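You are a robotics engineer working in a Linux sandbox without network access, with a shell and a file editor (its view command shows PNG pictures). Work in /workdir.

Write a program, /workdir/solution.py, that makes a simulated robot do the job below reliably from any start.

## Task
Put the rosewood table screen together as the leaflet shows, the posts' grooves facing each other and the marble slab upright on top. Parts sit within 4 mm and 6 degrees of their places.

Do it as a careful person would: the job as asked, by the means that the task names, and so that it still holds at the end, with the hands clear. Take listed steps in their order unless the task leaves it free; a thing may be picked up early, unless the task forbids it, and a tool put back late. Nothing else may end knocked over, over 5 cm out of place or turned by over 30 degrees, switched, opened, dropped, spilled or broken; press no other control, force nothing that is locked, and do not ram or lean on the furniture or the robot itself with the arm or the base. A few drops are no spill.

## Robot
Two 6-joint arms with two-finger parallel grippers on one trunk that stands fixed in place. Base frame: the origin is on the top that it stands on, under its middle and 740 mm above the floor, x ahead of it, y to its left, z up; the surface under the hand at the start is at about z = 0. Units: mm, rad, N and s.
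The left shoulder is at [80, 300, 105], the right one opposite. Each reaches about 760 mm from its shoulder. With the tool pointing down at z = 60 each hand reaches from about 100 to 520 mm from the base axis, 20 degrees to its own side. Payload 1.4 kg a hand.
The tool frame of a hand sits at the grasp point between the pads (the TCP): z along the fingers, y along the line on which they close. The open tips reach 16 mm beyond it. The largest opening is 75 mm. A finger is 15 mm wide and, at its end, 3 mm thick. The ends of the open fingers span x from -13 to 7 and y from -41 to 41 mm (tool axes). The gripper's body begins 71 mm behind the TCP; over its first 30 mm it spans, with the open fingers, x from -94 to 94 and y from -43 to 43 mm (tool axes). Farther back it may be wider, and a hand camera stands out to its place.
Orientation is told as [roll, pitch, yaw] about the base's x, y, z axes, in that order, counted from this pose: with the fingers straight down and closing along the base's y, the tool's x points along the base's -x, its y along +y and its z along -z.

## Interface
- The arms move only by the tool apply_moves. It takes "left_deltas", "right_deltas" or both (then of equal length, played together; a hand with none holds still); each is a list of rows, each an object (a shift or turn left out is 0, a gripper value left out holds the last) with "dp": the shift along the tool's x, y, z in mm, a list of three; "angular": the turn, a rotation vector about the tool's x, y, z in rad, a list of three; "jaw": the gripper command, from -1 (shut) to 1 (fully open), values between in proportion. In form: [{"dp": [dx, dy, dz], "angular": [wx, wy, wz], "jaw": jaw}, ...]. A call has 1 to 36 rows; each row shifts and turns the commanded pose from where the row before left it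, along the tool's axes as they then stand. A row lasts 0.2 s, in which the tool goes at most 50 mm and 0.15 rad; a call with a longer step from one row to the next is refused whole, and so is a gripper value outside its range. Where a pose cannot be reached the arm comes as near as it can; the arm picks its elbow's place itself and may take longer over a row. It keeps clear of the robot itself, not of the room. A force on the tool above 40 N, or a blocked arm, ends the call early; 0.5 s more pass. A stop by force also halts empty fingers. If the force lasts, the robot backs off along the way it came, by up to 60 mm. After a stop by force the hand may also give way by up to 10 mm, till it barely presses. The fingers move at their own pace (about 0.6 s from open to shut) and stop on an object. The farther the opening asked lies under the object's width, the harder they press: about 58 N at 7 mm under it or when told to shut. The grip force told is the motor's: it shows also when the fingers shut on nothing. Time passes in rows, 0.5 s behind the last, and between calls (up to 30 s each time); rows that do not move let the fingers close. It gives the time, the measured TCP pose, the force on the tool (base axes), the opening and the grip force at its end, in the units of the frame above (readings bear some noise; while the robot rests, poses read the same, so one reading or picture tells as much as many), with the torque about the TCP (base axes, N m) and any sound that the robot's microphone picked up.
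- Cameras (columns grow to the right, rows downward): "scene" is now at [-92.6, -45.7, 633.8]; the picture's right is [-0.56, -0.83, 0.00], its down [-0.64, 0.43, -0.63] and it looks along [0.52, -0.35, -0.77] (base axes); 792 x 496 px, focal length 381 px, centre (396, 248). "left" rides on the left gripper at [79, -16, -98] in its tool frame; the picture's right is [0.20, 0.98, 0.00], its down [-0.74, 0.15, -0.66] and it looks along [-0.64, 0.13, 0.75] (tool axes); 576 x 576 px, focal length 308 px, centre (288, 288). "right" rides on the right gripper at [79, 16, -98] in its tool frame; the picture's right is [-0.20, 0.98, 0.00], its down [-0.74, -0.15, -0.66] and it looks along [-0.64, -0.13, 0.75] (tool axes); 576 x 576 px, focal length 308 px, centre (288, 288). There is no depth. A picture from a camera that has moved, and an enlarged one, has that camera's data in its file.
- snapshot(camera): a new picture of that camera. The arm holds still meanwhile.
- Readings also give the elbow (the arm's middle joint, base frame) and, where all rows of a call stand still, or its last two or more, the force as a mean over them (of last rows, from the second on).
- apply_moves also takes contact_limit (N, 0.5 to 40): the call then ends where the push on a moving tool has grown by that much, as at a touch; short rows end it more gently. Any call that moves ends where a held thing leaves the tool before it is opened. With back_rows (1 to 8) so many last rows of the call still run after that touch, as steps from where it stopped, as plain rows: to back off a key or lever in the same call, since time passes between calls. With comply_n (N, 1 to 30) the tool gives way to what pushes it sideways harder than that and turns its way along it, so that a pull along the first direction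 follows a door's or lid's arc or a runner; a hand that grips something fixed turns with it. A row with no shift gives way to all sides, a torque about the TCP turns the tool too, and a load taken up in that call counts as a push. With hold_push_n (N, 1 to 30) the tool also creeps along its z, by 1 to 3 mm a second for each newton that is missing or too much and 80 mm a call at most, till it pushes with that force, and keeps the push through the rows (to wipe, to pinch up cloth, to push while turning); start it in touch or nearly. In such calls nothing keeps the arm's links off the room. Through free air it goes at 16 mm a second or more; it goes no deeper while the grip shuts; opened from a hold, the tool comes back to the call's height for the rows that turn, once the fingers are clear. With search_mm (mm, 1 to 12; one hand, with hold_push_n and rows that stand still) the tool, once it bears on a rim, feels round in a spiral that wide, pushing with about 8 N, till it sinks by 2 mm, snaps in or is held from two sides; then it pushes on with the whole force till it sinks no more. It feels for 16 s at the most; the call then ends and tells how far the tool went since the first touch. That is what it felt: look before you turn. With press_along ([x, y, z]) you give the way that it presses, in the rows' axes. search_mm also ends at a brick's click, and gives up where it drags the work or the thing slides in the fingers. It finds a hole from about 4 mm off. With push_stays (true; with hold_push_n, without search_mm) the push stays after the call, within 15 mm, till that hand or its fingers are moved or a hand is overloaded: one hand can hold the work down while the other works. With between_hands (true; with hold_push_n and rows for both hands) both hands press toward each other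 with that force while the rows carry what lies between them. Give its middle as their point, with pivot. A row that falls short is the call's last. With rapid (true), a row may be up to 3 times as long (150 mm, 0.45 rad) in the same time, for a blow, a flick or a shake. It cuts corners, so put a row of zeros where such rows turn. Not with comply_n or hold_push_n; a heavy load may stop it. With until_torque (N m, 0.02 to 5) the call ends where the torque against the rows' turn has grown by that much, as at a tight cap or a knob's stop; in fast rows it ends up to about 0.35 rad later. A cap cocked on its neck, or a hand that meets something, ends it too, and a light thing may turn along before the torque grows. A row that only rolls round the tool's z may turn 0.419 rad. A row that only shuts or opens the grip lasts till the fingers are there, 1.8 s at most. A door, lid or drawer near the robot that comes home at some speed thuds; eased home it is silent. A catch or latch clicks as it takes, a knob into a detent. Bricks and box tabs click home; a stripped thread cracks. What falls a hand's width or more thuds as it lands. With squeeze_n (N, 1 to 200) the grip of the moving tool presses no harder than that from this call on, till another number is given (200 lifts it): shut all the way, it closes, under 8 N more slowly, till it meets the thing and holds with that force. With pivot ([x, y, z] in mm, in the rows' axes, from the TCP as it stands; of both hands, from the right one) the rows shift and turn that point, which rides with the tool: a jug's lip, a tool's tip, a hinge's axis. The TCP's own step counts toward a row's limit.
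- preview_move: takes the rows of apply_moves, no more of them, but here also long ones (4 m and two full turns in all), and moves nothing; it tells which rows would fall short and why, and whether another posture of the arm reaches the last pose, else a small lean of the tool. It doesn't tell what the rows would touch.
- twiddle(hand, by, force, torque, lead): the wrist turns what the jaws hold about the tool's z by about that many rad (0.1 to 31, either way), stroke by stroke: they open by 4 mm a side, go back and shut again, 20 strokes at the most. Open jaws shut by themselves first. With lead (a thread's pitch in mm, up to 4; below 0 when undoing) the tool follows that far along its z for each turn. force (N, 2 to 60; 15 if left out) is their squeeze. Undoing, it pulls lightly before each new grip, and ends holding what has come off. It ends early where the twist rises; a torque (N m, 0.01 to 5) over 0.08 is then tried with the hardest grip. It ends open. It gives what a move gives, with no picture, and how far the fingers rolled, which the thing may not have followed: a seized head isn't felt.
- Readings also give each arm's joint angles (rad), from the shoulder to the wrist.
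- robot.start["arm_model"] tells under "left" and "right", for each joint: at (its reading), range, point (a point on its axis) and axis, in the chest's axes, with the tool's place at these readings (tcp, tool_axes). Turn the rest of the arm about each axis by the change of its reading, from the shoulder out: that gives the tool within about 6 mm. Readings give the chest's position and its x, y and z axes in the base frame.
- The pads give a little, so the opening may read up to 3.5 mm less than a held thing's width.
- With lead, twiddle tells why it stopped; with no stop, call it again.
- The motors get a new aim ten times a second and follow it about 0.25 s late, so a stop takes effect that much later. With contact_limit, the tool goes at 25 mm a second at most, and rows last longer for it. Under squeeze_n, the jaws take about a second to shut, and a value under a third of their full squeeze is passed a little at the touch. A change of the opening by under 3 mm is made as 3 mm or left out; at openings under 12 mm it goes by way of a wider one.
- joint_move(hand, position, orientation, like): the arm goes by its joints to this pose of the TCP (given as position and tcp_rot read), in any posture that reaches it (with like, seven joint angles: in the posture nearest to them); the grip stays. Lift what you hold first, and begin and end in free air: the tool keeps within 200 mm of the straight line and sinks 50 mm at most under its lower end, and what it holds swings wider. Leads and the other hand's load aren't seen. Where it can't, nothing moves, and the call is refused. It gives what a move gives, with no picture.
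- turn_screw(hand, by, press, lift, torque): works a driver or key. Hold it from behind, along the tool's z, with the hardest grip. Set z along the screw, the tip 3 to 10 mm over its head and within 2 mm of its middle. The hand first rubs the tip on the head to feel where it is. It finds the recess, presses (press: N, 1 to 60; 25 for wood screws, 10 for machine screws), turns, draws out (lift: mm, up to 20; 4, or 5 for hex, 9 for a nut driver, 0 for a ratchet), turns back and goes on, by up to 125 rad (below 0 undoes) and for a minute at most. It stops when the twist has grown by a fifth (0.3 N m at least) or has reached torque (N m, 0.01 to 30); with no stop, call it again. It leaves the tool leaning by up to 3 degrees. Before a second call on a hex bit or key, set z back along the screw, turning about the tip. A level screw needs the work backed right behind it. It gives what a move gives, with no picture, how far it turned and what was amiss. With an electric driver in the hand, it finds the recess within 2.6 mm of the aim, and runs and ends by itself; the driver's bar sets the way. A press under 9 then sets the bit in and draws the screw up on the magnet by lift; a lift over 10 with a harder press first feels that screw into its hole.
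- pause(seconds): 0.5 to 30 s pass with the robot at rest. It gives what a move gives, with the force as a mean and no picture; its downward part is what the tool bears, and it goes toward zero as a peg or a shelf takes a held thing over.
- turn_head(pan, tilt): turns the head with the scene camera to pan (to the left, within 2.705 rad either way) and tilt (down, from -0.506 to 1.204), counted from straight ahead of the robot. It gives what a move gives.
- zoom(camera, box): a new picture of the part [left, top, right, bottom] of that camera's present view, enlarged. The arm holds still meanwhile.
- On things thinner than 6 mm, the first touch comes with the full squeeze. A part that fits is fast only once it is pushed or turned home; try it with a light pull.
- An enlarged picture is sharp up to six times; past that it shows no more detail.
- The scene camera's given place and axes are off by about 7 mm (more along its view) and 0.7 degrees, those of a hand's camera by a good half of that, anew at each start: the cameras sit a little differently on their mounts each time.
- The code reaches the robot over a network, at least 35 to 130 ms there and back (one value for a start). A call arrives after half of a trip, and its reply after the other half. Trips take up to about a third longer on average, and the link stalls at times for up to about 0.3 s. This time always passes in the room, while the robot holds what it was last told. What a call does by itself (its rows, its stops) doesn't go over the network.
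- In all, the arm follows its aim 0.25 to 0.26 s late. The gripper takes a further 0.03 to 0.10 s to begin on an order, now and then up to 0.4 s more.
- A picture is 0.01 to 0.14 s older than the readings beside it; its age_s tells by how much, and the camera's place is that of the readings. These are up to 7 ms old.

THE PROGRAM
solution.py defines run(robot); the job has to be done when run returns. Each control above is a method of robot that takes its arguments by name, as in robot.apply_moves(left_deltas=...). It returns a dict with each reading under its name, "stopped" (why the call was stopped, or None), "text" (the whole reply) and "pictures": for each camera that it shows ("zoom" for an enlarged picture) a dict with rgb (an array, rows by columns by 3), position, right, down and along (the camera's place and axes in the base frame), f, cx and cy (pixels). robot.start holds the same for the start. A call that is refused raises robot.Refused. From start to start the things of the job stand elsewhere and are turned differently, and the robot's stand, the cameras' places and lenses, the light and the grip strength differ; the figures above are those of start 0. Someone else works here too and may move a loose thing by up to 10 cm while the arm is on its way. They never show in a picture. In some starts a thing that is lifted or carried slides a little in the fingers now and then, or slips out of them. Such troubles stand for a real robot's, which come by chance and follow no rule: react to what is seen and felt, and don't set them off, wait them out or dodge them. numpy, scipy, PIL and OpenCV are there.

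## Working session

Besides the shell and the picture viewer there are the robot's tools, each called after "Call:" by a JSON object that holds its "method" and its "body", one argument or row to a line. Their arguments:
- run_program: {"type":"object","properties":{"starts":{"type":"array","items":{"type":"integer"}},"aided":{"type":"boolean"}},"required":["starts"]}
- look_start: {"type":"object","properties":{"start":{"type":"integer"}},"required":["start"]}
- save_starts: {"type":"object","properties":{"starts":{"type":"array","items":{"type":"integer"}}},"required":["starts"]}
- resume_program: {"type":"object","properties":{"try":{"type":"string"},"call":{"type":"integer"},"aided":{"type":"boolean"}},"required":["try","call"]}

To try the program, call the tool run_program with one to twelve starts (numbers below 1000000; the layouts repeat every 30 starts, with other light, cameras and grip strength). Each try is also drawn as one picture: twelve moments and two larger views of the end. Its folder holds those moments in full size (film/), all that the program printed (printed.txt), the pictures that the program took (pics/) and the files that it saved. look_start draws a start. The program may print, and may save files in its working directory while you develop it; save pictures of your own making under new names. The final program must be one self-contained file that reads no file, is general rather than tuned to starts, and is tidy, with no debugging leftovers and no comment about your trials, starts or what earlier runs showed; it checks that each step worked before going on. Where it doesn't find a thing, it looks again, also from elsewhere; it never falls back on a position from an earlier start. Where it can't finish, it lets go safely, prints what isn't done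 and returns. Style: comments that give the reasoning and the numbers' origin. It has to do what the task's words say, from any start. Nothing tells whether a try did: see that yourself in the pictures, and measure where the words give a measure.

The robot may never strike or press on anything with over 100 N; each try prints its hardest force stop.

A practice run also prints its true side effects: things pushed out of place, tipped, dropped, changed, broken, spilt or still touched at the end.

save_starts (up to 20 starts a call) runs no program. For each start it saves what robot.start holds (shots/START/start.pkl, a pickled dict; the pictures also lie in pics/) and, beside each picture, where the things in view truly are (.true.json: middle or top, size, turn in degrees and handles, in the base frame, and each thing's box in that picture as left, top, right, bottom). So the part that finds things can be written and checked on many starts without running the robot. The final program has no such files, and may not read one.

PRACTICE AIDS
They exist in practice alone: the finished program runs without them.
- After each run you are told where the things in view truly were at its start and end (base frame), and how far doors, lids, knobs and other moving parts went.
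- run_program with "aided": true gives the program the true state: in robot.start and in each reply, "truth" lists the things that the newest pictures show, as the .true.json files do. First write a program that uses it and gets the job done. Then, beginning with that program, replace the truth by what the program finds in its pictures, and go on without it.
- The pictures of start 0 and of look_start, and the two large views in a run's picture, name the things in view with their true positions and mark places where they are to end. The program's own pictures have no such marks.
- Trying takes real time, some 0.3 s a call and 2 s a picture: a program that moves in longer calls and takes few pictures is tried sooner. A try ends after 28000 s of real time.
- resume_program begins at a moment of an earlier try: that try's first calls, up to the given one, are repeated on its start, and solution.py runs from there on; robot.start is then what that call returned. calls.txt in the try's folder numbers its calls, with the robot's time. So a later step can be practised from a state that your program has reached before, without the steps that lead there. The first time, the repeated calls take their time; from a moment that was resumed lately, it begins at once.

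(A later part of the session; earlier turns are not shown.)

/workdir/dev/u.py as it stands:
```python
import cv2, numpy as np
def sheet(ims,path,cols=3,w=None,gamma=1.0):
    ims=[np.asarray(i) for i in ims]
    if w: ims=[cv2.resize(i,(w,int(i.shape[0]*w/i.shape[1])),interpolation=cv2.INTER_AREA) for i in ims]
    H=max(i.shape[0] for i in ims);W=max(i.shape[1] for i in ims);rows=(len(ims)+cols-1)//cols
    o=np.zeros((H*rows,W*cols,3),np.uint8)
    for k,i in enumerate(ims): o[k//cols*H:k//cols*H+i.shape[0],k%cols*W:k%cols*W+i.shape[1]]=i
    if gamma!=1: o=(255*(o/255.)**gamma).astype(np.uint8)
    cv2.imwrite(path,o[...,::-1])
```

```bash
cd /workdir; cat src/e_vision.py src/f_grasps.py
```

```text
# ---------------------------------------------------------------------------------------------
# Seeing: fitting edge models to pictures, and searching pictures by colour
# ---------------------------------------------------------------------------------------------

Edges = namedtuple('Edges', 'points ways weights siblings')
Fit = namedtuple('Fit', 'pose information support shown')
MODEL_ERROR = 0.2      # mm by which one edge of a model may be off, all along it
PIXEL_ERROR = 0.4      # scatter of a single sample of an edge


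def camera_pose(picture):
    axes = np.array([picture['right'], picture['down'], picture['along']], float).T
    return make_pose(Rotation.from_matrix(axes).as_matrix(), picture['position'])


class View:
    """One picture, taken by the camera that is this node of the belief."""

    def __init__(self, camera, picture):
        self.camera, self.rgb = camera, picture['rgb'].astype(np.float32)
        self.focal = picture['f']
        self.middle = np.array([picture['cx'], picture['cy']]) - 0.5    # pixel centres are whole
        self.size = np.array(self.rgb.shape[1::-1])
        red, green, blue = np.moveaxis(self.rgb, 2, 0)
        # Rosewood in glare is as bright as the table, so colour differences count as edges too.
        channels = np.dstack([(red + green + blue) / 3, 1.2 * (red - green), 0.8 * (green - blue)])
        self.channels = cv2.GaussianBlur(channels, (0, 0), 0.8)

    def project(self, points):
        """Pixels of points given in the camera's frame."""
        return self.middle + self.focal * points[..., :2] / np.maximum(points[..., 2:], 1.0)

    def covers(self, points, border=4):
        pixels = self.project(points)
        return ((pixels > border) & (pixels < self.size - 1 - border)).all(-1) & (points[..., 2] > 20)

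    def normals(self, pose, edges):
        """Pixels of the edge samples, the edges' unit normals there, and pixels per mm."""
        points = apply(pose, edges.points)
        pixels = self.project(points)
        along = unit(self.project(apply(pose, edges.points + 0.2 * edges.ways)) - pixels)
        return pixels, along[:, ::-1] * [-1, 1], self.focal / np.maximum(points[:, 2], 1.0)

    def motion(self, pose, points):
        """Sideways motion of the points, in mm as the camera sees it, for each twist of the pose."""
        seen = apply(pose, points)
        across = (np.eye(3)[:2] - (seen[:, :2] / seen[:, 2:])[..., None] * np.eye(3)[2]) @ pose[:3, :3]
        return np.concatenate([across, np.cross(points[:, None], across)], 2)

    def nearest_edges(self, pixels, normals, reach):
        """The clearest edge within about `reach` pixels along each normal: pixel, clarity 0..1."""
        offsets = np.arange(-np.ceil(2.5 * reach + 1), np.ceil(2.5 * reach + 1) + 0.1, 0.5)
        profile = 0
        for beside in (-2.0, 0.0, 2.0):
            line = (pixels + beside * normals[:, ::-1] * [-1, 1])[:, None]
            line = (line + offsets[:, None] * normals[:, None]).astype(np.float32)
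            profile = profile + cv2.remap(self.channels, line, None, cv2.INTER_LINEAR,
                                          borderMode=cv2.BORDER_REPLICATE) / 3
        slope = np.linalg.norm(profile[:, 4:] - profile[:, :-4], axis=2) / 2
        before, at, after, offsets = slope[:, :-2], slope[:, 1:-1], slope[:, 2:], offsets[3:-3]
        peaks = np.where((at > after) & (at >= before), at, 0)
        best = np.arange(len(at)), (np.sqrt(peaks) * np.exp(-0.5 * (offsets / reach) ** 2)).argmax(1)
        bend = np.minimum(before[best] - 2 * at[best] + after[best], -1e-6)
        offset = offsets[best[1]] + np.clip(0.25 * (before[best] - after[best]) / bend, -0.25, 0.25)
        # A slope of 2.5 grey levels a pixel stands well out of the cameras' grain.
        return pixels + offset[:, None] * normals, peaks[best] ** 2 / (peaks[best] ** 2 + 2.5 ** 2)

    def edge_maps(self, factor, border):
        """Soft maps of the edges in eight directions, shrunk by a factor and given a border."""
        small = cv2.resize(self.channels, None, fx=factor, fy=factor, interpolation=cv2.INTER_AREA)
        small = cv2.GaussianBlur(small, (0, 0), 0.9)
        across, down = cv2.Sobel(small, -1, 1, 0) / 8, cv2.Sobel(small, -1, 0, 1) / 8
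        slopes = [np.linalg.norm(across * np.cos(a) + down * np.sin(a), axis=2)
                  for a in np.arange(8, dtype=np.float32) * np.float32(np.pi / 8)]
        return [np.pad(np.tanh(np.maximum(slopes[k] - 0.5 * slopes[k - 4], 0) / 3), border)
                for k in range(8)]

    def colour(self, name):
        """How much each pixel looks like a material, from its ratios to the picture's grey."""
        smooth = cv2.GaussianBlur(self.rgb, (0, 0), 0.8)
        logs = np.log((smooth / np.maximum(np.median(smooth[::4, ::4], (0, 1)), 1) + 0.08) / 1.08)
        red, yellow = logs[..., 0] - logs[..., 1], logs[..., :2].mean(2) - logs[..., 2]

        def ramp(value, low, high):
            return np.clip((value - low) / (high - low), 0, 1)

        # The grey table stays within 0.05 of 0; rosewood has red >= 0.1 even in glare and less
        # yellow than red; the pale woods have about twice as much yellow as red.
        if name == 'rosewood':
            return ramp(red, 0.03, 0.11) * ramp(1.3 * red - yellow, -0.08, 0.0)
        if name == 'boxwood':
            return ramp(yellow, 0.12, 0.25) * ramp(yellow - 1.4 * red, 0.0, 0.08)
        if name == 'paper':
            return ramp(logs.mean(2) + 2 * np.clip(yellow, 0, 0.15), 0.0, 1.1) * ramp(-yellow, -0.3, -0.2)
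        return ramp(np.maximum(np.abs(red), np.abs(yellow) / 1.6), 0.12, 0.2)


def visible_edges(view, members, pose, others):
    """The edge samples that should show, and the share of the model's own that this is.

    `members` are shapes with their poses in one rigid frame, whose pose before the camera is
    `pose`; `others` are bodies with their poses before the camera, and a margin for each.
    """
    parts, total = [], 0
    for shape, place in members:
        shown, outline = shape.seen_from(inverse(pose @ place)[:3, 3])
        total += shown.sum()
        seen = apply(pose @ place, shape.points)
        shown &= view.covers(seen)
        seen -= 0.5 * unit(seen)
        mates = [(body, pose @ at, 0.0) for body, at in members if at is not place]
        for body, at, margin in mates + others:
            back = inverse(at)
            shown[shown] = ~body.hides(back[:3, 3], apply(back, seen[shown]), margin)
        parts.append((apply(place, shape.points[shown]), shape.ways[shown] @ place[:3, :3].T,
                      np.where(outline[shown], 1.0, 0.5), shape.siblings[shown]))
    edges = Edges(*map(np.concatenate, zip(*parts)))
    return edges, len(edges.points) / max(total, 1)


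def likely_poses(view, edges, pose, cov, count=3):
    """Poses, among those that the covariance allows, whose edges lie on edges of the picture.

    Mostly the model is just shifted in the picture, so every shift is tried; the changes of its
    look are covered by random draws.
    """
    edges = Edges(*(field[::len(edges.points) // 130 + 1] for field in edges))
    motion = view.motion(pose, edges.points)
    common = motion.mean(0)
    scale = np.median(view.normals(pose, edges)[2])
    shifts = common @ cov @ common.T + 0.5 * np.eye(2)
    warp = np.sqrt(np.einsum('nik,kl,nil->', motion - common, cov, motion - common) / len(motion))
    factor = min(1.0, 1.6 / scale, 22 / (scale * np.sqrt(np.trace(shifts))))
    reach = int(2.8 * np.sqrt(shifts.diagonal().max()) * scale * factor) + 1
    maps = view.edge_maps(factor, reach)
    steps = np.arange(-reach, reach + 1) / (scale * factor)
    steps = np.dstack(np.meshgrid(steps, steps))
    unlikely = 0.006 * np.einsum('yxi,ij,yxj->yx', steps, np.linalg.inv(shifts), steps)
    follow = cov @ common.T @ np.linalg.inv(shifts)    # the likeliest twist for a shift
    random = np.random.default_rng(0)
    draws = random.multivariate_normal(np.zeros(6), 1.5 * cov, int(np.clip(10 * warp ** 2, 1, 90)))
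    draws[0] = 0
    found = []
    for draw in draws - draws @ (follow @ common).T:
        pixels, normals, _ = view.normals(pose @ twist(draw), edges)
        bins = np.round(np.arctan2(normals[:, 1], normals[:, 0]) / (np.pi / 8)).astype(int) % 8
        score = np.zeros(unlikely.shape, np.float32)
        for (x, y), k, weight in zip(((pixels + 0.5) * factor).astype(int), bins, edges.weights):
            patch = maps[k][y:y + 2 * reach + 1, x:x + 2 * reach + 1]
            if x >= 0 and y >= 0 and patch.shape == score.shape:
                score += patch if weight == 1 else weight * patch
        score = score / edges.weights.sum() - unlikely
        for _ in range(2):
            y, x = np.unravel_index(score.argmax(), score.shape)
            found.append((score[y, x], motion @ draw + steps[y, x]))
            score[max(y - 2, 0):y + 3, max(x - 2, 0):x + 3] = -1
    chosen = []
    for _, moved in sorted(found, key=lambda item: -item[0]):
        if len(chosen) < count and all(np.linalg.norm(moved - other, axis=1).mean() > 1.5 for other in chosen):
            chosen.append(moved)
    rates = motion.reshape(-1, 6)
    solve = np.linalg.solve(np.eye(6) + cov @ rates.T @ rates / 10, cov @ rates.T / 10)
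    return [pose @ twist(solve @ moved.ravel()) for moved in chosen]


def refine(view, edges, pose, expected, cov, reaches):
    """Pull the model onto the nearest edges, which are sought within ever fewer mm."""
    prior = np.linalg.inv(cov)
    for reach in reaches:
        pixels, normals, scale = view.normals(pose, edges)
        reach = max(reach * np.median(scale), 0.9)
        targets, clarity = view.nearest_edges(pixels, normals, reach)
        # The samples of one edge share its model error, so together they count as two.
        variance = (PIXEL_ERROR / scale) ** 2 + MODEL_ERROR ** 2 * np.maximum(edges.siblings / 2, 1)
        for _ in range(3):
            miss = ((targets - view.project(apply(pose, edges.points))) * normals).sum(1)
            agree = edges.weights * clarity / (1 + (miss / reach) ** 2) ** 2
            rates = np.einsum('ni,nik->nk', normals, view.motion(pose, edges.points))
            weighted = rates.T * (agree / variance)
            information = weighted @ rates
            pull = weighted @ (miss / scale) + prior @ untwist(inverse(pose) @ expected)
            pose = pose @ twist(np.linalg.solve(information + prior, pull))
    return pose, information, agree.sum() / edges.weights.sum()


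def fit_model(view, members, expected, cov, others):
    """Fit the members, as one rigid body, near their expected pose; None if too little shows."""
    cov = cov + spread(0.05, 0.02)
    edges, _ = visible_edges(view, members, expected, others)
    if len(edges.points) < 20:
        return None
    motion = view.motion(expected, edges.points)
    doubt = np.sqrt(np.einsum('nik,kl,nil->', motion, cov, motion) / len(motion))
    starts = [expected] + (likely_poses(view, edges, expected, cov) if doubt > 0.8 else [])

    def merit(result):
        off = untwist(inverse(expected) @ result[0])
        return result[2] - 0.003 * off @ np.linalg.solve(cov, off)

    pose = max((refine(view, edges, start, expected, cov, (min(doubt, 1.6), 1.0, 0.6))
                for start in starts), key=merit)[0]
    edges, shown = visible_edges(view, members, pose, others)
    if len(edges.points) < 20:
        return None
    return Fit(*refine(view, edges, pose, expected, cov, (0.6, 0.45, 0.4)), shown)


def probes(kind, rest):
    """Points that have the thing's colour, and pairs of points of which at least one has not."""
    random = np.random.default_rng(0)
    if kind == 'leaflet':
        # The blank margin of its face, and the air beside it.
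        face = turn(X, -np.arctan2(*LEAFLET_TOP))
        height = np.hypot(*LEAFLET_TOP)
        rim = [(x, 0, z, 0, 0, sign) for x in np.linspace(-190, 190, 9) for z, sign in ((0, -1), (height, 1))]
        rim += [(210 * sign, 0, z, sign, 0, 0) for z in np.linspace(20, height - 20, 9) for sign in (-1, 1)]
        rim = random.permutation(np.array(rim))
        outside = apply(face, rim[:, :3] + 10 * rim[:, 3:])
        return apply(face, rim[:, :3] - 8 * rim[:, 3:]), outside, outside
    shape = SHAPES[kind]
    corners = apply(rest, shape.corners)
    cloud = random.uniform(corners.min(0) - [12, 12, 0], corners.max(0) + [12, 12, 0], (6000, 3))
    own = apply(inverse(rest), cloud)
    inside = cloud[shape.holds(own, -2.5)][:36]
    skin = apply(rest, shape.skin)
    away = np.linalg.norm(cloud[:1500, None, :2] - skin[::3, :2], axis=2).min(1)
    ring = cloud[:1500][(away > 7) & (away < 11)][:36] * [1, 1, 0]
    # Seen at a slant the thing covers the table behind it, but not the air above that spot.
    return inside, ring, ring + [0, 0, corners[:, 2].max()]


def silhouettes(view, eye, bodies, grow):
    """Mask of the pixels that these bodies (with poses in the base frame) cover."""
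    mask = np.zeros(view.rgb.shape[:2], np.uint8)
    for body, pose in bodies:
        for solid in body.solids:
            seen = apply(inverse(eye) @ pose, solid)
            if (seen[:, 2] > 20).sum() >= 3:
                outline = cv2.convexHull(view.project(seen[seen[:, 2] > 20]).astype(np.int32))
                cv2.fillConvexPoly(mask, outline, 1)
                cv2.polylines(mask, [outline], True, 1, 2 * grow + 1)
    return mask > 0


def lookup(view, eye, image, points, default):
    """The image's values at points of the base frame; the default outside the picture."""
    seen = apply(inverse(eye), points)
    x, y = np.moveaxis(np.clip(view.project(seen) + 0.5, 0, view.size - 1).astype(int), -1, 0)
    return np.where(view.covers(seen, 0), image[y, x], default)


def search(view, eye, covered, kind, rest):
    """Places on the table where the colours fit the thing lying as `rest`: (score, pose), best first.

    Pixels that are `covered` by something known count neither for nor against it.
    """
    unknown = 0.3
    looks = np.where(covered, unknown, view.colour(SHAPES[kind].colour))
    inside, low, high = probes(kind, rest)
    # Cell and angle are such that a probe moves by less than its distance from the outline.
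    cell = {'leaflet': 10, 'holder': 6}.get(kind, 4)
    yaws = np.arange(0, 2 * np.pi, 1.4 * cell / SHAPES[kind].radius)
    spots = np.mgrid[-100:750:cell, -750:750:cell, 0:1].reshape(3, -1).T.astype(float)
    anchor = inside[np.linalg.norm(inside[:, :2], axis=1).argmin()] * [1, 1, 0]
    spots = spots[lookup(view, eye, looks, spots + [0, 0, inside[:, 2].min() + 4], 0) > 0.45]
    spots, turns = spots.repeat(len(yaws), 0), np.tile(np.arange(len(yaws)), len(spots))
    turned = [apply(turn(Z, yaws), points - anchor) for points in (inside, low, high)]
    for count, keep in ((4, 30000), (12, 3000), (36, 300)):
        on, near, above = (lookup(view, eye, looks, spots[:, None] + points[turns, :count], unknown)
                           for points in turned)
        score = on.mean(1) - np.minimum(near, above).mean(1)
        best = np.argsort(-score)[:keep]
        spots, turns, score = spots[best], turns[best], score[best]
    found = []
    for spot, k, value in zip(spots, turns, score):
        pose = shift(*spot) @ turn(Z, yaws[k]) @ shift(*-anchor) @ rest
        centre = pose[:3] @ [*SHAPES[kind].centre, 1]
        if all(np.linalg.norm(centre - other) > 0.35 * SHAPES[kind].radius for _, _, other in found):
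            found.append((value, pose, centre))
    return [(value, pose) for value, pose, _ in found]


# ---------------------------------------------------------------------------------------------
# Ways to hold each part
# ---------------------------------------------------------------------------------------------

Grasp = namedtuple('Grasp', 'pose width opening cost')    # the tool's pose in the part's frame
TIP_HALF = 9.5         # half the width of a fingertip
TIP_CLEAR = 3.3        # left between a fingertip and what the part lies on


def grasp_at(tip, azimuth, tilt, width, cost=0.0, roll=0):
    """Grasp with the middle of the fingertips at this point of the part."""
    # The thin parts stand close together in the holder, so the fingers open less for them.
    opening = width + (12 if width < 10 else 16)
    return Grasp(shift(*tip) @ leaning(azimuth, tilt, roll) @ shift(3.5, 0, -17), width, opening, cost)


def tip_height(floor, tilt):
    return floor + TIP_CLEAR + TIP_HALF * abs(np.sin(tilt * DEG))


def post_grasps():
    grasps = []
    for azimuth in (0, 90, 180, 270):
        half, width = (9, 20) if azimuth % 180 == 0 else (10, 18)
        # From the side: to raise a post that lies (the hand cannot be quite level over the
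        # stand, hence the tilts below 90), or only to lay it down elsewhere.
        sides = [(tilt, z, 0, abs(z - 55) / 30) for tilt in (55, 63, 72) for z in (40, 55, 70, 85)]
        sides += [(tilt, 55, roll, 1.0) for tilt in (90, 110) for roll in (0, 180)] + [(70, 55, 180, 1.0)]
        for tilt, z, roll, cost in sides:
            tip = turn(Z, azimuth * DEG)[:3, :3] @ [-tip_height(-half, 90 - tilt), 0, z]
            grasps.append(grasp_at(tip, azimuth, tilt, width, cost, roll))
        # From above: to turn a post that stands.
        for tilt in (12, 24, 36, 48):
            tip = turn(Z, azimuth * DEG)[:3, :3] @ [tilt / 5, 0, POST_LENGTH - 26]
            grasps.append(grasp_at(tip, azimuth, tilt, width, 0.5))
    return grasps


def bracket_grasps():
    """The fingers have to stay off the post, which is 1 mm from the straight edge.

    Either their sloping back edge is toward it, with the hand tilted so that this edge is
    upright, or their straight front edge is, with the camera above the post.
    """
    return ([grasp_at((x, 0, z), 0, tilt, 8, (8 - x) / 5)
             for tilt in (42, 48, 55) for x, z in ((8, 20), (8, 30), (3, 15))]
            + [grasp_at((4.5, 0, z), 180, tilt, 8, 0.5) for tilt in (-30, -20, -10, 0) for z in (20, 30)])


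def bar_grasps(floor, width):
    """Panel and rail; held off the middle, the hand fits lower between the posts."""
    return [grasp_at((x, 0, tip_height(floor, tilt)), 0, tilt, width, abs(x) / 30)
            for tilt in (-15, 0, 8, 15, 22, 30, 40) for x in (-48, -36, -24, -12, 0)]


def stand_grasps():
    """By the beam while it is bare, or by the end of a foot."""
    beam = [grasp_at((0, 0, tip_height(5, tilt)), 0, tilt, 17.6) for tilt in (-15, 0, 20, 35)]
    feet = [grasp_at((x, -42, tip_height(1, tilt)), 90, tilt, 28, 2.0)
            for x in (-POST_X, POST_X) for tilt in (44, 52)]
    return beam + feet


def from_both_ends(grasps):
    return grasps + [grasp._replace(pose=HALF_TURN @ grasp.pose) for grasp in grasps]


GRASPS = {'post': post_grasps(), 'bracket': bracket_grasps(),
          'panel': from_both_ends(bar_grasps(HOLDER_TOP - SLOTS['panel'][2, 3], 8)),
          'rail': from_both_ends(bar_grasps(0, 18)),
          # By the top of the frame, over its centre of mass; so high up the hand has to lean.
          'slab': from_both_ends([grasp_at((12, 0, SLAB_HEIGHT - 17), 0, tilt, 14) for tilt in (34, 42, 50, 58)]),
          'stand': from_both_ends(stand_grasps())}
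```

```bash
cd /workdir; cat src/g_plan.py; cat dev/build.py dev/lay.py dev/t5.py dev/t8.py
```

```text
# ---------------------------------------------------------------------------------------------
# Planning.  Costs are on one scale, on which a move of the stand is about ten.
# ---------------------------------------------------------------------------------------------

TIGHT = 2.5            # least clearance of a hand that creeps, guided by a close look
ROOMY = 18.0           # clearance on the way: a moving arm trails its aim and cuts corners
HOVER = 8.0            # height over the mouth of a seat at which a part is lined up
LIFT_OUT = 20.0        # takes any part out of its slot or mortise, which are 14 to 18 deep
SLACK_NOW, SLACK_LATER = 0.07, 0.13    # rad to spare in the joints; readings are 0.04 off
WALL = 5000.0
RELAY_COST, TWIST_COST, TURN_COST, SHIFT_COST = 14.0, 8.0, 9.0, 15.0

# One pick and place.  `hand` is the tool's pose at the pick and `goal` the part's at the end, both
# in the base frame; the part is let go `drop` above the goal, which lies in `seat`, if in any.
Move = namedtuple('Move', 'name side grasp hand goal seat drop')


def prisms_of(bodies):
    """Outline from above and height of each solid."""
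    solids = [apply(pose, solid) for body, pose in bodies for solid in body.solids]
    return [(cv2.convexHull(solid[:, :2].astype(np.float32))[:, 0], solid[:, 2].max()) for solid in solids]


def bodies_of(scene, without=()):
    return [(shape_of(name), pose) for name, pose in scene.items() if name not in without]


class Space:
    """Obstacles as a relief with 1 mm cells.  Nothing here overhangs, so up is always free."""

    def __init__(self, prisms, limits=None):
        self.prisms, self.limits, self.reliefs = sorted(prisms, key=lambda p: p[1]), limits, {}
        outlines = np.vstack([outline for outline, _ in prisms]) if limits is None else limits
        self.origin = outlines.min(0) - 45
        self.size = (outlines.max(0) + 45 - self.origin).astype(int)

    def relief(self, margin):
        if margin not in self.reliefs:
            heights = np.full(self.size[::-1], -WALL if self.limits is None else WALL, np.float32)
            if self.limits is not None:
                cv2.fillConvexPoly(heights, (self.limits - self.origin).astype(np.int32), -WALL)
            for outline, top in self.prisms:
                outline = np.round((outline - self.origin) * 8).astype(np.int32)
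                cv2.fillConvexPoly(heights, outline, float(top + margin), shift=3)
                cv2.polylines(heights, [outline], True, float(top + margin), int(2 * margin), shift=3)
            self.reliefs[margin] = heights
        return self.reliefs[margin]

    def clear(self, points, margin, table=True):
        """Whether all points (along the last axis but one) keep the margin, also from the table."""
        x = np.clip(points[..., 0] + (0.5 - self.origin[0]), 0, self.size[0] - 1).astype(int)
        y = np.clip(points[..., 1] + (0.5 - self.origin[1]), 0, self.size[1] - 1).astype(int)
        heights = self.relief(margin)[y, x]
        return (points[..., 2] > (np.maximum(heights, margin) if table else heights)).all(-1)

    def fits(self, side, q, skin, margin, table=True):
        """Whether an arm with these points on its tool is in reach and clear, for each row of q."""
        good = slack(q) > 0.03
        links = link_poses(side, q[good])
        arm = np.concatenate([apply(links[link], LINKS[link].skin[::3]) for link in (2, 3)], 1)
        good[good] = self.clear(apply(links[-1], skin), margin, table) & self.clear(arm, max(margin, ROOMY))
        return good

    def tightness(self, side, grasp, hand):
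        """Cost of how near the hand, shut or open, comes to anything."""
        skin = apply(hand, np.vstack([hand_skin(side, grasp.width), open_skin(side, grasp)]))
        cost = np.inf
        for margin, then in ((TIGHT, 3.0), (4.0, 1.0), (6.5, 0.0)):
            if skin[:, 2].min() < TIGHT or not self.clear(skin, margin, table=False):
                break
            cost = then
        return cost

    def way_out(self, side, hand, skin):
        """The end of a short straight way from a tight spot into free air, or None."""
        back = -hand[:3, 2] * [1, 1, 0]
        level = [unit(back)] + [[np.cos(a), np.sin(a), 0] for a in np.arange(8) * np.pi / 4]
        ways = [[0, 0, 1]] + [unit(np.add(way, [0, 0, rise])) for rise in (1.5, 0.5, 0) for way in level]
        found = []
        for way in ways:
            steps = np.arange(1, 45)[:, None] * 4.0 * way
            poses = shift(*steps.T) @ hand
            q = joints_for(side, poses)
            for k in range(1, min([len(steps)] + [end for end, _ in found]), 2):
                if slack(q[k]) < SLACK_NOW or not self.fits(side, q[k - 1:k + 1], skin, TIGHT - 0.5).all():
                    break
                if self.fits(side, q[k:k + 1], skin, ROOMY + 2)[0]:
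                    found.append((k - 8, poses[k]))    # a later way has to be 30 mm shorter to win
                    break
        return found[-1][1] if found else None

    def route(self, side, start, goal, skin, margin):
        """Joint angles of the corners of a free way, or None."""
        ends = [start, goal]
        raised = [joints_for(side, shift(z=z) @ tool_pose(side, q)) for q in ends for z in (40, 90, 150)]
        reared = [q + share * (np.r_[q[0], PARKED[1:4], q[4:]] - q) for q in ends for share in (0.35, 0.7, 1)]
        nodes = ends + [q for q in raised + reared + [np.r_[q[0], PARKED[1:]] for q in ends] if slack(q) > 0.05]
        known = {}

        def free(i, j):
            if (i, j) not in known:
                way = joint_way(side, nodes[i], nodes[j], 12)
                known[i, j] = all(self.fits(side, way[k::4], skin, margin).all() for k in (2, 0, 1, 3))
            return known[i, j]

        def length(path):
            return sum(np.linalg.norm((nodes[a] - nodes[b]) * [1, 1, 1, 0.6, 0.5, 0.3]) + 0.1
                       for a, b in zip(path, path[1:]))

        paths = [(0, *via, 1) for count in range(3) for via in itertools.permutations(range(2, len(nodes)), count)]
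        for path in sorted(paths, key=length):
            if all(free(a, b) for a, b in zip(path, path[1:])):
                return [nodes[k] for k in path[1:]]
        return None


def open_skin(side, grasp):
    return hand_skin(side, grasp.opening)


def laden_skin(side, grasp, name):
    return np.vstack([hand_skin(side, grasp.width), apply(inverse(grasp.pose), shape_of(name).skin)])


def joint_way(side, start, goal, step, angle=0.12):
    """Joint angles from start (left out) to goal, so close that the tool keeps to step and angle."""
    tools = tool_pose(side, np.linspace(start, goal, 11))
    gaps = np.array([gap(a, b) for a, b in zip(tools, tools[1:])])
    return np.linspace(start, goal, int(10 * (gaps / [step, angle]).max()) + 2)[1:]


def strain(side, hands, rise, least):
    """Cost of reaching each of these tool poses and of rising from it; infinite if impossible."""
    spare = np.minimum(*(slack(joints_for(side, shift(z=z) @ hands)) for z in (0, rise)))
    far = np.linalg.norm(hands[..., :2, 3] - BASES[side][:2], axis=-1)
    # Far out the arm is softer and less exact.  Keeping to one arm saves getting to know the other.
    cost = 20 * np.maximum(0.28 - spare, 0) + np.maximum(far - 420, 0) / 80 + 0.5 * (side == 'left')
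    return np.where(spare > least, cost, np.inf)


def entry_of(name, goal, seat):
    """Where a part waits before it goes down; a bracket also keeps off its post."""
    kind = kind_of(name)
    travel = TRAVEL[kind] if seat else 0.0
    return shift(z=travel + HOVER) @ goal @ shift(x=-4.0 * (kind == 'bracket' and bool(seat)))


def open_seats(filled):
    """The seats that come next in the leaflet's order."""
    free = [seat for seat in SEATS if seat not in filled]
    return [seat for seat in free if kind_of(seat) == kind_of(free[0])]


class Planner:
    """Finds the next move for one state of the work.

    `scene` has the poses of all things; `standing` tells which part stands in which seat, and
    `filled` which of these seats are done (a post may stand in its mortise but face wrongly).
    """

    def __init__(self, room, scene, standing, filled):
        self.room, self.scene, self.standing, self.filled = room, scene, standing, filled
        self.assembly = ['stand', *standing.values()]
        self.known = {}

    def space(self, side, without=()):
        key = ('space', side, frozenset(without))
            self.known[key] = self.room.space(side, bodies_of(self.scene, without))

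    def loose(self, kind):
        return [name for name in self.scene if kind_of(name) == kind and name not in self.assembly]

    def picks(self, name, gone=()):
        """{(side, grasp number): (cost, tool pose)} for taking a thing from where it is."""
        key = ('picks', name, frozenset(gone))
            found = self.known[key] = {}
            # The panel stands so near the slab that the hand has to lean away from the slab.
            leans = np.array((0, 5, -5, 7, -7, 9, -9) if name == 'panel' else (0,))
            raised = shift(z=15 * np.abs(leans) * DEG)    # the lower finger keeps its height
            for side, (number, grasp) in itertools.product(SIDES, enumerate(GRASPS[kind_of(name)])):
                at = shift(*(grasp.pose @ shift(z=10))[:3, 3])
                hands = self.scene[name] @ raised @ at @ turn(X, leans * DEG) @ inverse(at) @ grasp.pose
                for hand, lean, cost in zip(hands, leans, strain(side, hands, LIFT_OUT + 15, SLACK_NOW)):
                    if cost + abs(lean) / 2 < found.get((side, number), [np.inf])[0]:
                        cost += abs(lean) / 2 + self.space(side, {name, *gone}).tightness(side, grasp, hand)
                        if cost < found.get((side, number), [np.inf])[0]:
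                            found[side, number] = cost, hand

    def holds(self, kind, pose, present, stands, keys, least):
        """{key: (cost for each pose of the stand, drop)} for holding a part at a pose on the stand."""
        frame = Space(prisms_of([(SHAPES['stand'], np.eye(4))] + bodies_of({seat: SEATS[seat] for seat in present})))
        later = [name for name in self.scene if kind_of(name) in ORDER[:ORDER.index(kind)]]
        found = {}
        for side, number in keys:
            grasp = GRASPS[kind][number]
            # Between the posts the hand cannot always follow a panel or rail right down.
            for drop in range(0, 37 if kind in ('panel', 'rail') else 1, 4):
                hand = shift(z=drop) @ pose @ grasp.pose
                if hand[2, 2] > 0.2 or np.isinf(tight := frame.tightness(side, grasp, hand)):
                    continue
                hands = stands @ hand
                cost = strain(side, hands, TRAVEL[kind] + HOVER + 14 - drop, least)
                good = np.isfinite(cost)
                good[good] = self.space(side, self.assembly + later).fits(
                    side, joints_for(side, hands[good]), open_skin(side, grasp)[::23], 8.0, table=False)
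                found[side, number] = np.where(good, cost + tight + grasp.cost + drop / 6, np.inf), drop
                break
        return found

    def ways_to_fill(self, seat, name, present, stands, least):
        """Options (cost for each pose of the stand, key, pose on the stand, drop) for a seat."""
        kind = kind_of(seat)
        earlier = [other for other in self.scene if kind_of(other) in ORDER[:ORDER.index(kind)]]
        gone = [] if seat in open_seats(self.filled) else earlier
        firsts = {key: cost for key, (cost, _) in self.picks(name, gone).items()}
        if kind in RESTS and name not in self.assembly and firsts:
            # What lies awkwardly on the table can first be laid down otherwise.
            for side, (number, grasp) in itertools.product(SIDES, enumerate(GRASPS[kind])):
                if apply(self.scene[name] @ grasp.pose, open_skin(side, grasp))[:, 2].min() > TIGHT:
                    firsts.setdefault((side, number), RELAY_COST)
        poses = [(SEATS[seat] @ symmetry, 0.0) for symmetry in SYMMETRIES[kind]]
        if kind == 'post' and name not in self.assembly:
            # A hand that has raised a post is on its groove's side, where the other post may be.
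            # The tenon is square, so the post can be set in facing sideways and turned afterwards.
            tops = [(side, n) for side in SIDES for n, grasp in enumerate(GRASPS[kind]) if grasp.pose[2, 3] > 105]
            right = self.holds(kind, SEATS[seat], present, stands, tops, least)
            for wrong in SEATS[seat] @ turn(Z, np.array([90, -90]) * DEG):
                twists = [cost + right[key][0] for key, (cost, _) in
                          self.holds(kind, wrong, present, stands, right, least).items()]
                if twists:
                    poses.append((wrong, TWIST_COST + np.min(twists, 0)))
        return [(firsts[key] + cost + extra, key, pose, drop) for pose, extra in poses
                for key, (cost, drop) in self.holds(kind, pose, present, stands, firsts, least).items()]

    def passable(self, move):
        """Whether the hand gets in and out at both ends of a move."""
        name, side, grasp = move[:3]
        before, during = self.space(side), self.space(side, [name])
        after = self.room.space(side, bodies_of({**self.scene, name: move.goal}))
        laden = laden_skin(side, grasp, name)
        ends = ((before, move.hand, open_skin(side, grasp)),
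                (during, shift(z=LIFT_OUT + 2) @ move.hand, laden),
                (during, entry_of(name, move.goal, move.seat) @ grasp.pose, laden),
                (after, shift(z=move.drop) @ move.goal @ grasp.pose, open_skin(side, grasp)))
        return all(space.way_out(side, hand, skin) is not None for space, hand, skin in ends)

    def part_move(self, avoid=()):
        """(cost, move) that brings a next part toward its seat with the stand where it is."""
        stand, options = self.scene['stand'], []
        begun = [seat for seat in self.standing if seat not in self.filled]
        for seat in begun or open_seats(self.filled):
            present = [other for other in self.standing if other != seat]
            for name in [self.standing[seat]] if begun else self.loose(kind_of(seat)):
                options += [(cost[0] + 4 * list(avoid).count((name, key)), name, key, stand @ pose, seat, drop)
                            for cost, key, pose, drop in self.ways_to_fill(seat, name, present, stand[None], SLACK_NOW)]
        for cost, name, key, goal, seat, drop in sorted(options, key=lambda option: option[0])[:25]:
            if np.isinf(cost):
                break
            if key not in self.picks(name):
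                move = self.relay(name, key)
            else:
                move = Move(name, key[0], GRASPS[kind_of(name)][key[1]], self.picks(name)[key][1], goal, seat, drop)
                move = move if self.passable(move) else None
            if move:
                return cost, move
        return np.inf, None

    def relay(self, name, wanted):
        """A move that lays a thing where the wanted grasp can take it, or None."""
        kind, pose = kind_of(name), self.scene[name]
        centre = (pose @ [*shape_of(name).centre, 1]) * [1, 1, 0, 0]
        spots = self.room.spots(30, 15)
        poses = spots @ shift(*-centre[:3]) @ pose
        good = self.space(wanted[0], [name]).clear(apply(poses, shape_of(name).skin[::7]), 25, table=False)
        poses = poses[good & self.room.on_top(apply(poses, shape_of(name).corners))]

        def cost_at(side, number):
            grasp = GRASPS[kind][number]
            cost = strain(side, poses @ grasp.pose, LIFT_OUT + 15, SLACK_LATER)
            good = np.isfinite(cost)
            good[good] = self.space(side, [name]).fits(
                side, joints_for(side, poses[good] @ grasp.pose), open_skin(side, grasp)[::23], 10.0, table=False)
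            return np.where(good, cost + grasp.cost, np.inf)

        then = cost_at(*wanted) + np.linalg.norm(poses[:, :2, 3] - pose[:2, 3], axis=1) / 100
        options = [(cost + cost_at(*key) + then, key, hand) for key, (cost, hand) in self.picks(name).items()]
        for cost, key, hand in sorted(options, key=lambda option: option[0].min(initial=np.inf))[:4]:
            if np.isfinite(cost.min(initial=np.inf)):
                move = Move(name, key[0], GRASPS[kind][key[1]], hand, poses[cost.argmin()], None, 0)
                if self.passable(move):
                    return move
        return None

    def stand_prospects(self):
        """Poses for the stand (its present one first) and the cost of the rest of the job there."""
        spots = self.room.spots(20, 15)
        space, skin = self.space(None, self.assembly), SHAPES['stand'].skin[::9]
        free = space.clear(apply(spots, skin), 12.0, table=False) & self.room.on_top(apply(spots, skin))
        free = free.reshape(-1, 360 // 15)
        stands = np.concatenate([self.scene['stand'][None], spots[free.ravel()]])
        place = np.nonzero(free)[0]
        cramped = 8.0 * (1 - free.mean(1)) ** 0.3    # where it cannot turn all the way round
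        tables, values = {}, {}

        def table(seat, filled):
            kind = kind_of(seat)
            present = tuple(sorted(s for s in filled if kind_of(s) != 'bracket' or kind != 'bracket'))
            if (seat, present) not in tables:
                names = [self.standing[seat]] if seat in self.standing else self.loose(kind)
                costs = [np.min([option[0] for option in self.ways_to_fill(seat, name, present, stands, SLACK_LATER)]
                                + [np.full(len(stands), np.inf)], 0) for name in names[::max(len(names) - 1, 1)]]
                # Any of the loose parts may be the one left for this seat.
                tables[seat, present] = np.mean(costs, 0)
            return tables[seat, present]

        def with_moves(value):
            turned = np.full(len(free), np.inf)
            np.minimum.at(turned, place, value[1:])
            turned = np.r_[np.inf, (turned + cramped)[place] + TURN_COST]
            far = np.linalg.norm(stands[:, :2, 3] - stands[value.argmin(), :2, 3], axis=1)
            return np.minimum(np.minimum(value, turned), value.min() + SHIFT_COST + far / 20)

        def value(filled):
            if len(filled) == len(SEATS):
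                return np.zeros(len(stands))
            if filled not in values:
                begun = [seat for seat in self.standing if seat not in filled]
                # A step that seems impossible everywhere must not blind the choice for the others.
                values[filled] = np.min([table(seat, filled) + np.minimum(with_moves(value(filled | {seat})), 500)
                                         for seat in begun or open_seats(filled)], 0)
            return values[filled]

        return stands, value(frozenset(self.filled))

    def stand_move(self, goal):
        """The first of at most three moves that bring the stand to the goal, or None."""
        start = self.scene['stand']
        way = np.concatenate([start[None], straight(start, goal, 10, 0.05)])
        load = np.vstack([apply(inverse(start) @ self.scene[name], shape_of(name).skin[::3]) for name in self.assembly])
        space = self.space(None, self.assembly)
        lifts = [z for z in ((0,) if self.standing else (0, 35))
                 if space.clear(apply(shift(z=z) @ way[2:], load), 4.0, table=False).all()]
        if not lifts:
            return None
        frame = Space(prisms_of(bodies_of({seat: SEATS[seat] for seat in self.standing}) or [(TRUNK, shift(500))]))
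        legs = []
        for side, grasp in itertools.product(SIDES, GRASPS['stand']):
            if lifts[0] and grasp.cost:
                continue
            hands = way @ grasp.pose
            cost = strain(side, hands, max(lifts[0], 20), SLACK_NOW + 0.03) + frame.tightness(side, grasp, grasp.pose)
            good = np.isfinite(cost)
            good[good] = self.space(side, self.assembly).fits(
                side, joints_for(side, shift(z=lifts[0]) @ hands[good]), open_skin(side, grasp)[::3], 5.0, table=False)
            legs.append((side, grasp, cost, np.append(good, False)))
        at, first = 0, None
        for _ in range(1 if lifts[0] else 3):
            ends = [at + good[at:].argmin() - 1 for _, _, _, good in legs]
            best = max(range(len(legs)), key=lambda k: (ends[k], -legs[k][1].cost - legs[k][2][at:ends[k] + 1].max(initial=0)))
            if ends[best] <= at:
                return None
            side, grasp, at = *legs[best][:2], ends[best]
            first = first or Move('stand', side, grasp, start @ grasp.pose, way[at], None, lifts[0])
            if at == len(way) - 1:
                moved = self.moved_to(first.goal)
                ends = ((self, first.hand), (moved, first.goal @ first.grasp.pose))
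                skin = open_skin(first.side, first.grasp)
                if all(state.space(first.side).way_out(first.side, hand, skin) is not None for state, hand in ends):
                    return first
                return None
        return None

    def moved_to(self, stand):
        """The planner for the same state with the stand elsewhere."""
        change = stand @ inverse(self.scene['stand'])
        scene = {name: change @ pose if name in self.assembly else pose for name, pose in self.scene.items()}
        return Planner(self.room, scene, self.standing, self.filled)

    def next_move(self, settled, avoid):
        """The best move now.  While the stand is `settled`, it is moved only if it has to be."""
        cost, move = self.part_move(avoid)
        if move and settled:
            return move
        stands, values = self.stand_prospects()
        here = self.scene['stand']
        # While it is bare, the stand is the same after half a turn.
        offsets = inverse(here) @ stands
        angles = np.abs(np.arctan2(offsets[:, 1, 0], offsets[:, 0, 0]))
        if not self.standing:
            stands = np.where((angles > np.pi / 2)[:, None, None], stands @ HALF_TURN, stands)
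            angles = np.minimum(angles, np.pi - angles)
        distances = np.linalg.norm(offsets[:, :2, 3], axis=1)
        totals = values + np.r_[0, np.full(len(values) - 1, TURN_COST)] + angles + distances / (25 if self.standing else 80)
        tried = []
        for k in np.argsort(totals):
            if k == 0 and move or np.isinf(totals[k]) or len(tried) > 40:
                break
            if k and all(gap(stands[k], other)[0] > 25 or gap(stands[k], other)[1] > 0.2 for other in tried):
                tried.append(stands[k])
                first = self.stand_move(stands[k])
                if first and self.moved_to(stands[k]).part_move(avoid)[1]:
                    return first
        return move


def grown(points, margin):
    """Outline from above of the points, with a margin round it."""
    ring = margin * np.array([[np.cos(a), np.sin(a)] for a in np.arange(16) * np.pi / 8])
    return cv2.convexHull((points[:, None, :2] + ring).reshape(-1, 2).astype(np.float32))[:, 0]


class Room:
    """What is not part of the job: the robot's fixed parts, the resting arm, clutter and walls."""

    def __init__(self, parked, first_reach):
        self.parked, self.first_reach = parked, first_reach
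        self.clutter, self.top, self.limits = [], None, None

    def bound(self, scene):
        """Table and room are convex, so all is safe that lies between things known to be safe."""
        points = [apply(pose, shape_of(name).corners) for name, pose in scene.items() if kind_of(name) != 'leaflet']
        points += [apply(pose, box((-210, 210), [0], [0])) for name, pose in scene.items() if kind_of(name) == 'leaflet']
        points = np.vstack(points + list(BASES.values()))
        # The things lie well inside the table's rim, and the walls stand beyond that.
        self.top = grown(points, 45)
        self.limits = grown(np.vstack([grown(points, 170), grown(self.first_reach, 30)]), 0)

    def on_top(self, points):
        sides = np.roll(self.top, -1, 0) - self.top
        normals = sides[:, ::-1] * [-1, 1]
        return (points[..., :2] @ normals.T >= (self.top * normals).sum(1)).all((-1, -2))

    def spots(self, step, degrees):
        """A grid of poses on the table, all turns of one place together."""
        places = np.mgrid[100:560:step, -640:640:step].reshape(2, -1).T
        places = places[self.on_top(places[:, None])]
        return (shift(*places.T)[:, None] @ turn(Z, np.arange(0, 360, degrees) * DEG)).reshape(-1, 4, 4)

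    def space(self, side, bodies):
        """The space for this arm, or for a thing on the table (side None)."""
        resting = [piece for other in SIDES if side not in (None, other)
                   for piece in arm_bodies(other, self.parked[other], 75)]
        return Space(prisms_of(bodies + resting + FIXED_BODIES) + self.clutter, self.limits)


import glob,sys
src=''.join(open(f).read() for f in sorted(glob.glob('/workdir/src/[a-z]_*.py'))).rstrip()+'\n'
open('/workdir/dev/core.py','w').write(src)
if len(sys.argv)>1:
    extra=''.join('\n'+open('/workdir/dev/'+f).read() for f in sys.argv[1:] if f!='final')
    open('/workdir/solution.py','w').write(src+extra)
import json,glob,numpy as np
def layout(s):
    out=[]
    for c in ('scene','right','left'):
        for t in json.load(open(f'/workdir/shots/{s}/pics/000_{c}.true.json'))['things']:
            if not any(o['name']==t['name'] and o['centre']==t['centre'] for o in out): out.append(t)
    return out
if __name__=='__main__':
    for s in range(30):
        L=layout(s);f=lambda n:' '.join('(%d,%d,%d)'%(t['centre'][0],t['centre'][1],t['yaw']) for t in L if t['name']==n)
        print(s,'S',f('screen stand'),'P',f('grooved post'),'R',f('cross rail'),'H',f('carved panel'),'L',f('leaflet'),'C',f('column plinth'))
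    print(sorted({t['name'] for s in range(30) for t in layout(s)}))
def poses(s):
    from core import shift,turn,X,Y,Z,DEG,SLOTS
    out={};n=0
    for t in layout(s):
        x,y,z=t['centre'];a=t['yaw']*DEG;k=t['name']
        if k=='screen stand': out['stand']=shift(x,y)@turn(Z,a)
        if k=='grooved post': n+=1;out[f'post{n}']=shift(x,y,9)@turn(Z,a)@turn(Y,-90*DEG)@shift(z=-53.5)
        if k=='cross rail': out['rail']=shift(x,y)@turn(Z,a)
        if k=='carved panel':
            out['holder']=H=shift(x,y)@turn(Z,a+90*DEG)
            for nm,T in SLOTS.items(): out[nm]=H@T
        if k=='leaflet' and y<200: out['leaflet1']=shift(x,y)@turn(Z,a)@shift(0,-96.5)
    return out
import time,sys
from core import *
import k0,pickle;from lay import *
def world(s):
    r=pickle.load(open(f'/workdir/shots/{s}/start.pkl','rb'));P=poses(s)
    if 'post2' not in P: P['post2']=shift(280,-430,0)@turn(Z,1.5)@RESTS['post'][0]
    if 'leaflet1' not in P:
        c=P['stand'][:2,3];P['leaflet1']=shift({19:385,7:500,16:480,12:450,22:440}.get(s,470),c[1])@turn(Z,-np.pi/2)
    q={h:joints_for(h,k0.read(r,h)) for h in SIDES};parked={h:np.r_[q[h][0],PARKED[1:]] for h in SIDES}
    reach=np.vstack([apply(T,b.corners) for h in SIDES for qq in (q[h],parked[h]) for b,T in arm_bodies(h,qq,75)])
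    room=Room(parked,reach);room.bound(P)
    H=P['holder'];y0=H[1,3]+170
    if s!=27: room.clutter=[(np.array([[220,y0],[440,y0],[440,y0+180],[220,y0+180.]]),45)]
    return P,room
def desc(m):
    g=m.grasp.pose;h=m.goal@g;return f"{m.name}:{m.side[0]}"+(f">({m.goal[0,3]:.0f},{m.goal[1,3]:.0f},{np.degrees(np.arctan2(m.goal[1,0],m.goal[0,0])):.0f})" if not m.seat else '')+f"t{np.degrees(np.arccos(-h[2,2])):.0f}"+(f"d{m.drop}" if m.drop else '')
if __name__=='__main__':
  for s in map(int,sys.argv[1:]):
    P,room=world(s);standing={};filled=set();out=[];t=time.time();settled=False
    for it in range(22):
        if len(filled)==9: break
        pl=Planner(room,P,standing,filled);m=pl.next_move(settled,[])
        if m is None: out.append('STUCK');break
        out.append(desc(m));settled=True
        if m.name=='stand': P=pl.moved_to(m.goal).scene
        else:
            P={**P,m.name:m.goal}
            if m.seat:
                standing[m.seat]=m.name;L=inverse(P['stand'])@m.goal
                if min(gap(L,SEATS[m.seat]@y)[1] for y in SYMMETRIES[kind_of(m.name)])<.1: filled.add(m.seat)
    print(s,'%.0fs'%(time.time()-t),' '.join(out).replace('bracket','b').replace('post','p'),flush=True)
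from t5 import *
from u import sheet
def draw(pl,extra=()):
    sp=pl.space(None);h=sp.relief(2.5);im=np.clip(h*1.2+40,0,255).astype(np.uint8);im=cv2.cvtColor(im,cv2.COLOR_GRAY2RGB)
    cv2.polylines(im,[(pl.room.top-sp.origin).astype(np.int32)],True,(0,255,0))
    for T,c in extra:
        a=T[:2,3]-sp.origin;b=a+T[:2,0]*9;cv2.line(im,tuple(a.astype(int)),tuple(b.astype(int)),c,1)
    return np.ascontiguousarray(im.transpose(1,0,2)[::-1,::-1])
ims=[]
for s in map(int,sys.argv[1:]):
    P,room=world(s);standing={};filled=set();settled=False;out=[]
    for it in range(22):
        if len(filled)==9: break
        pl=Planner(room,P,standing,filled);m=pl.next_move(settled,[])
        if m is None: break
        settled=True;out.append(desc(m)+str(m.seat or ''))
        if m.name=='stand': P=pl.moved_to(m.goal).scene
        else:
            P={**P,m.name:m.goal}
            if m.seat:
                standing[m.seat]=m.name;L=inverse(P['stand'])@m.goal
                if min(gap(L,SEATS[m.seat]@y)[1] for y in SYMMETRIES[kind_of(m.name)])<.1: filled.add(m.seat)
    print(s,out)
    if len(filled)<9:
        st,v=pl.stand_prospects();print(len(st),np.isfinite(v).sum(),np.sort(v)[:5])
        ims.append(draw(pl,[(T,(255,0,0) if x<v.min()+10 else (255,255,0)) for T,x in zip(st,v) if np.isfinite(x)]))
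if ims: sheet(ims,'/tmp/a.png',cols=2,w=900)
```

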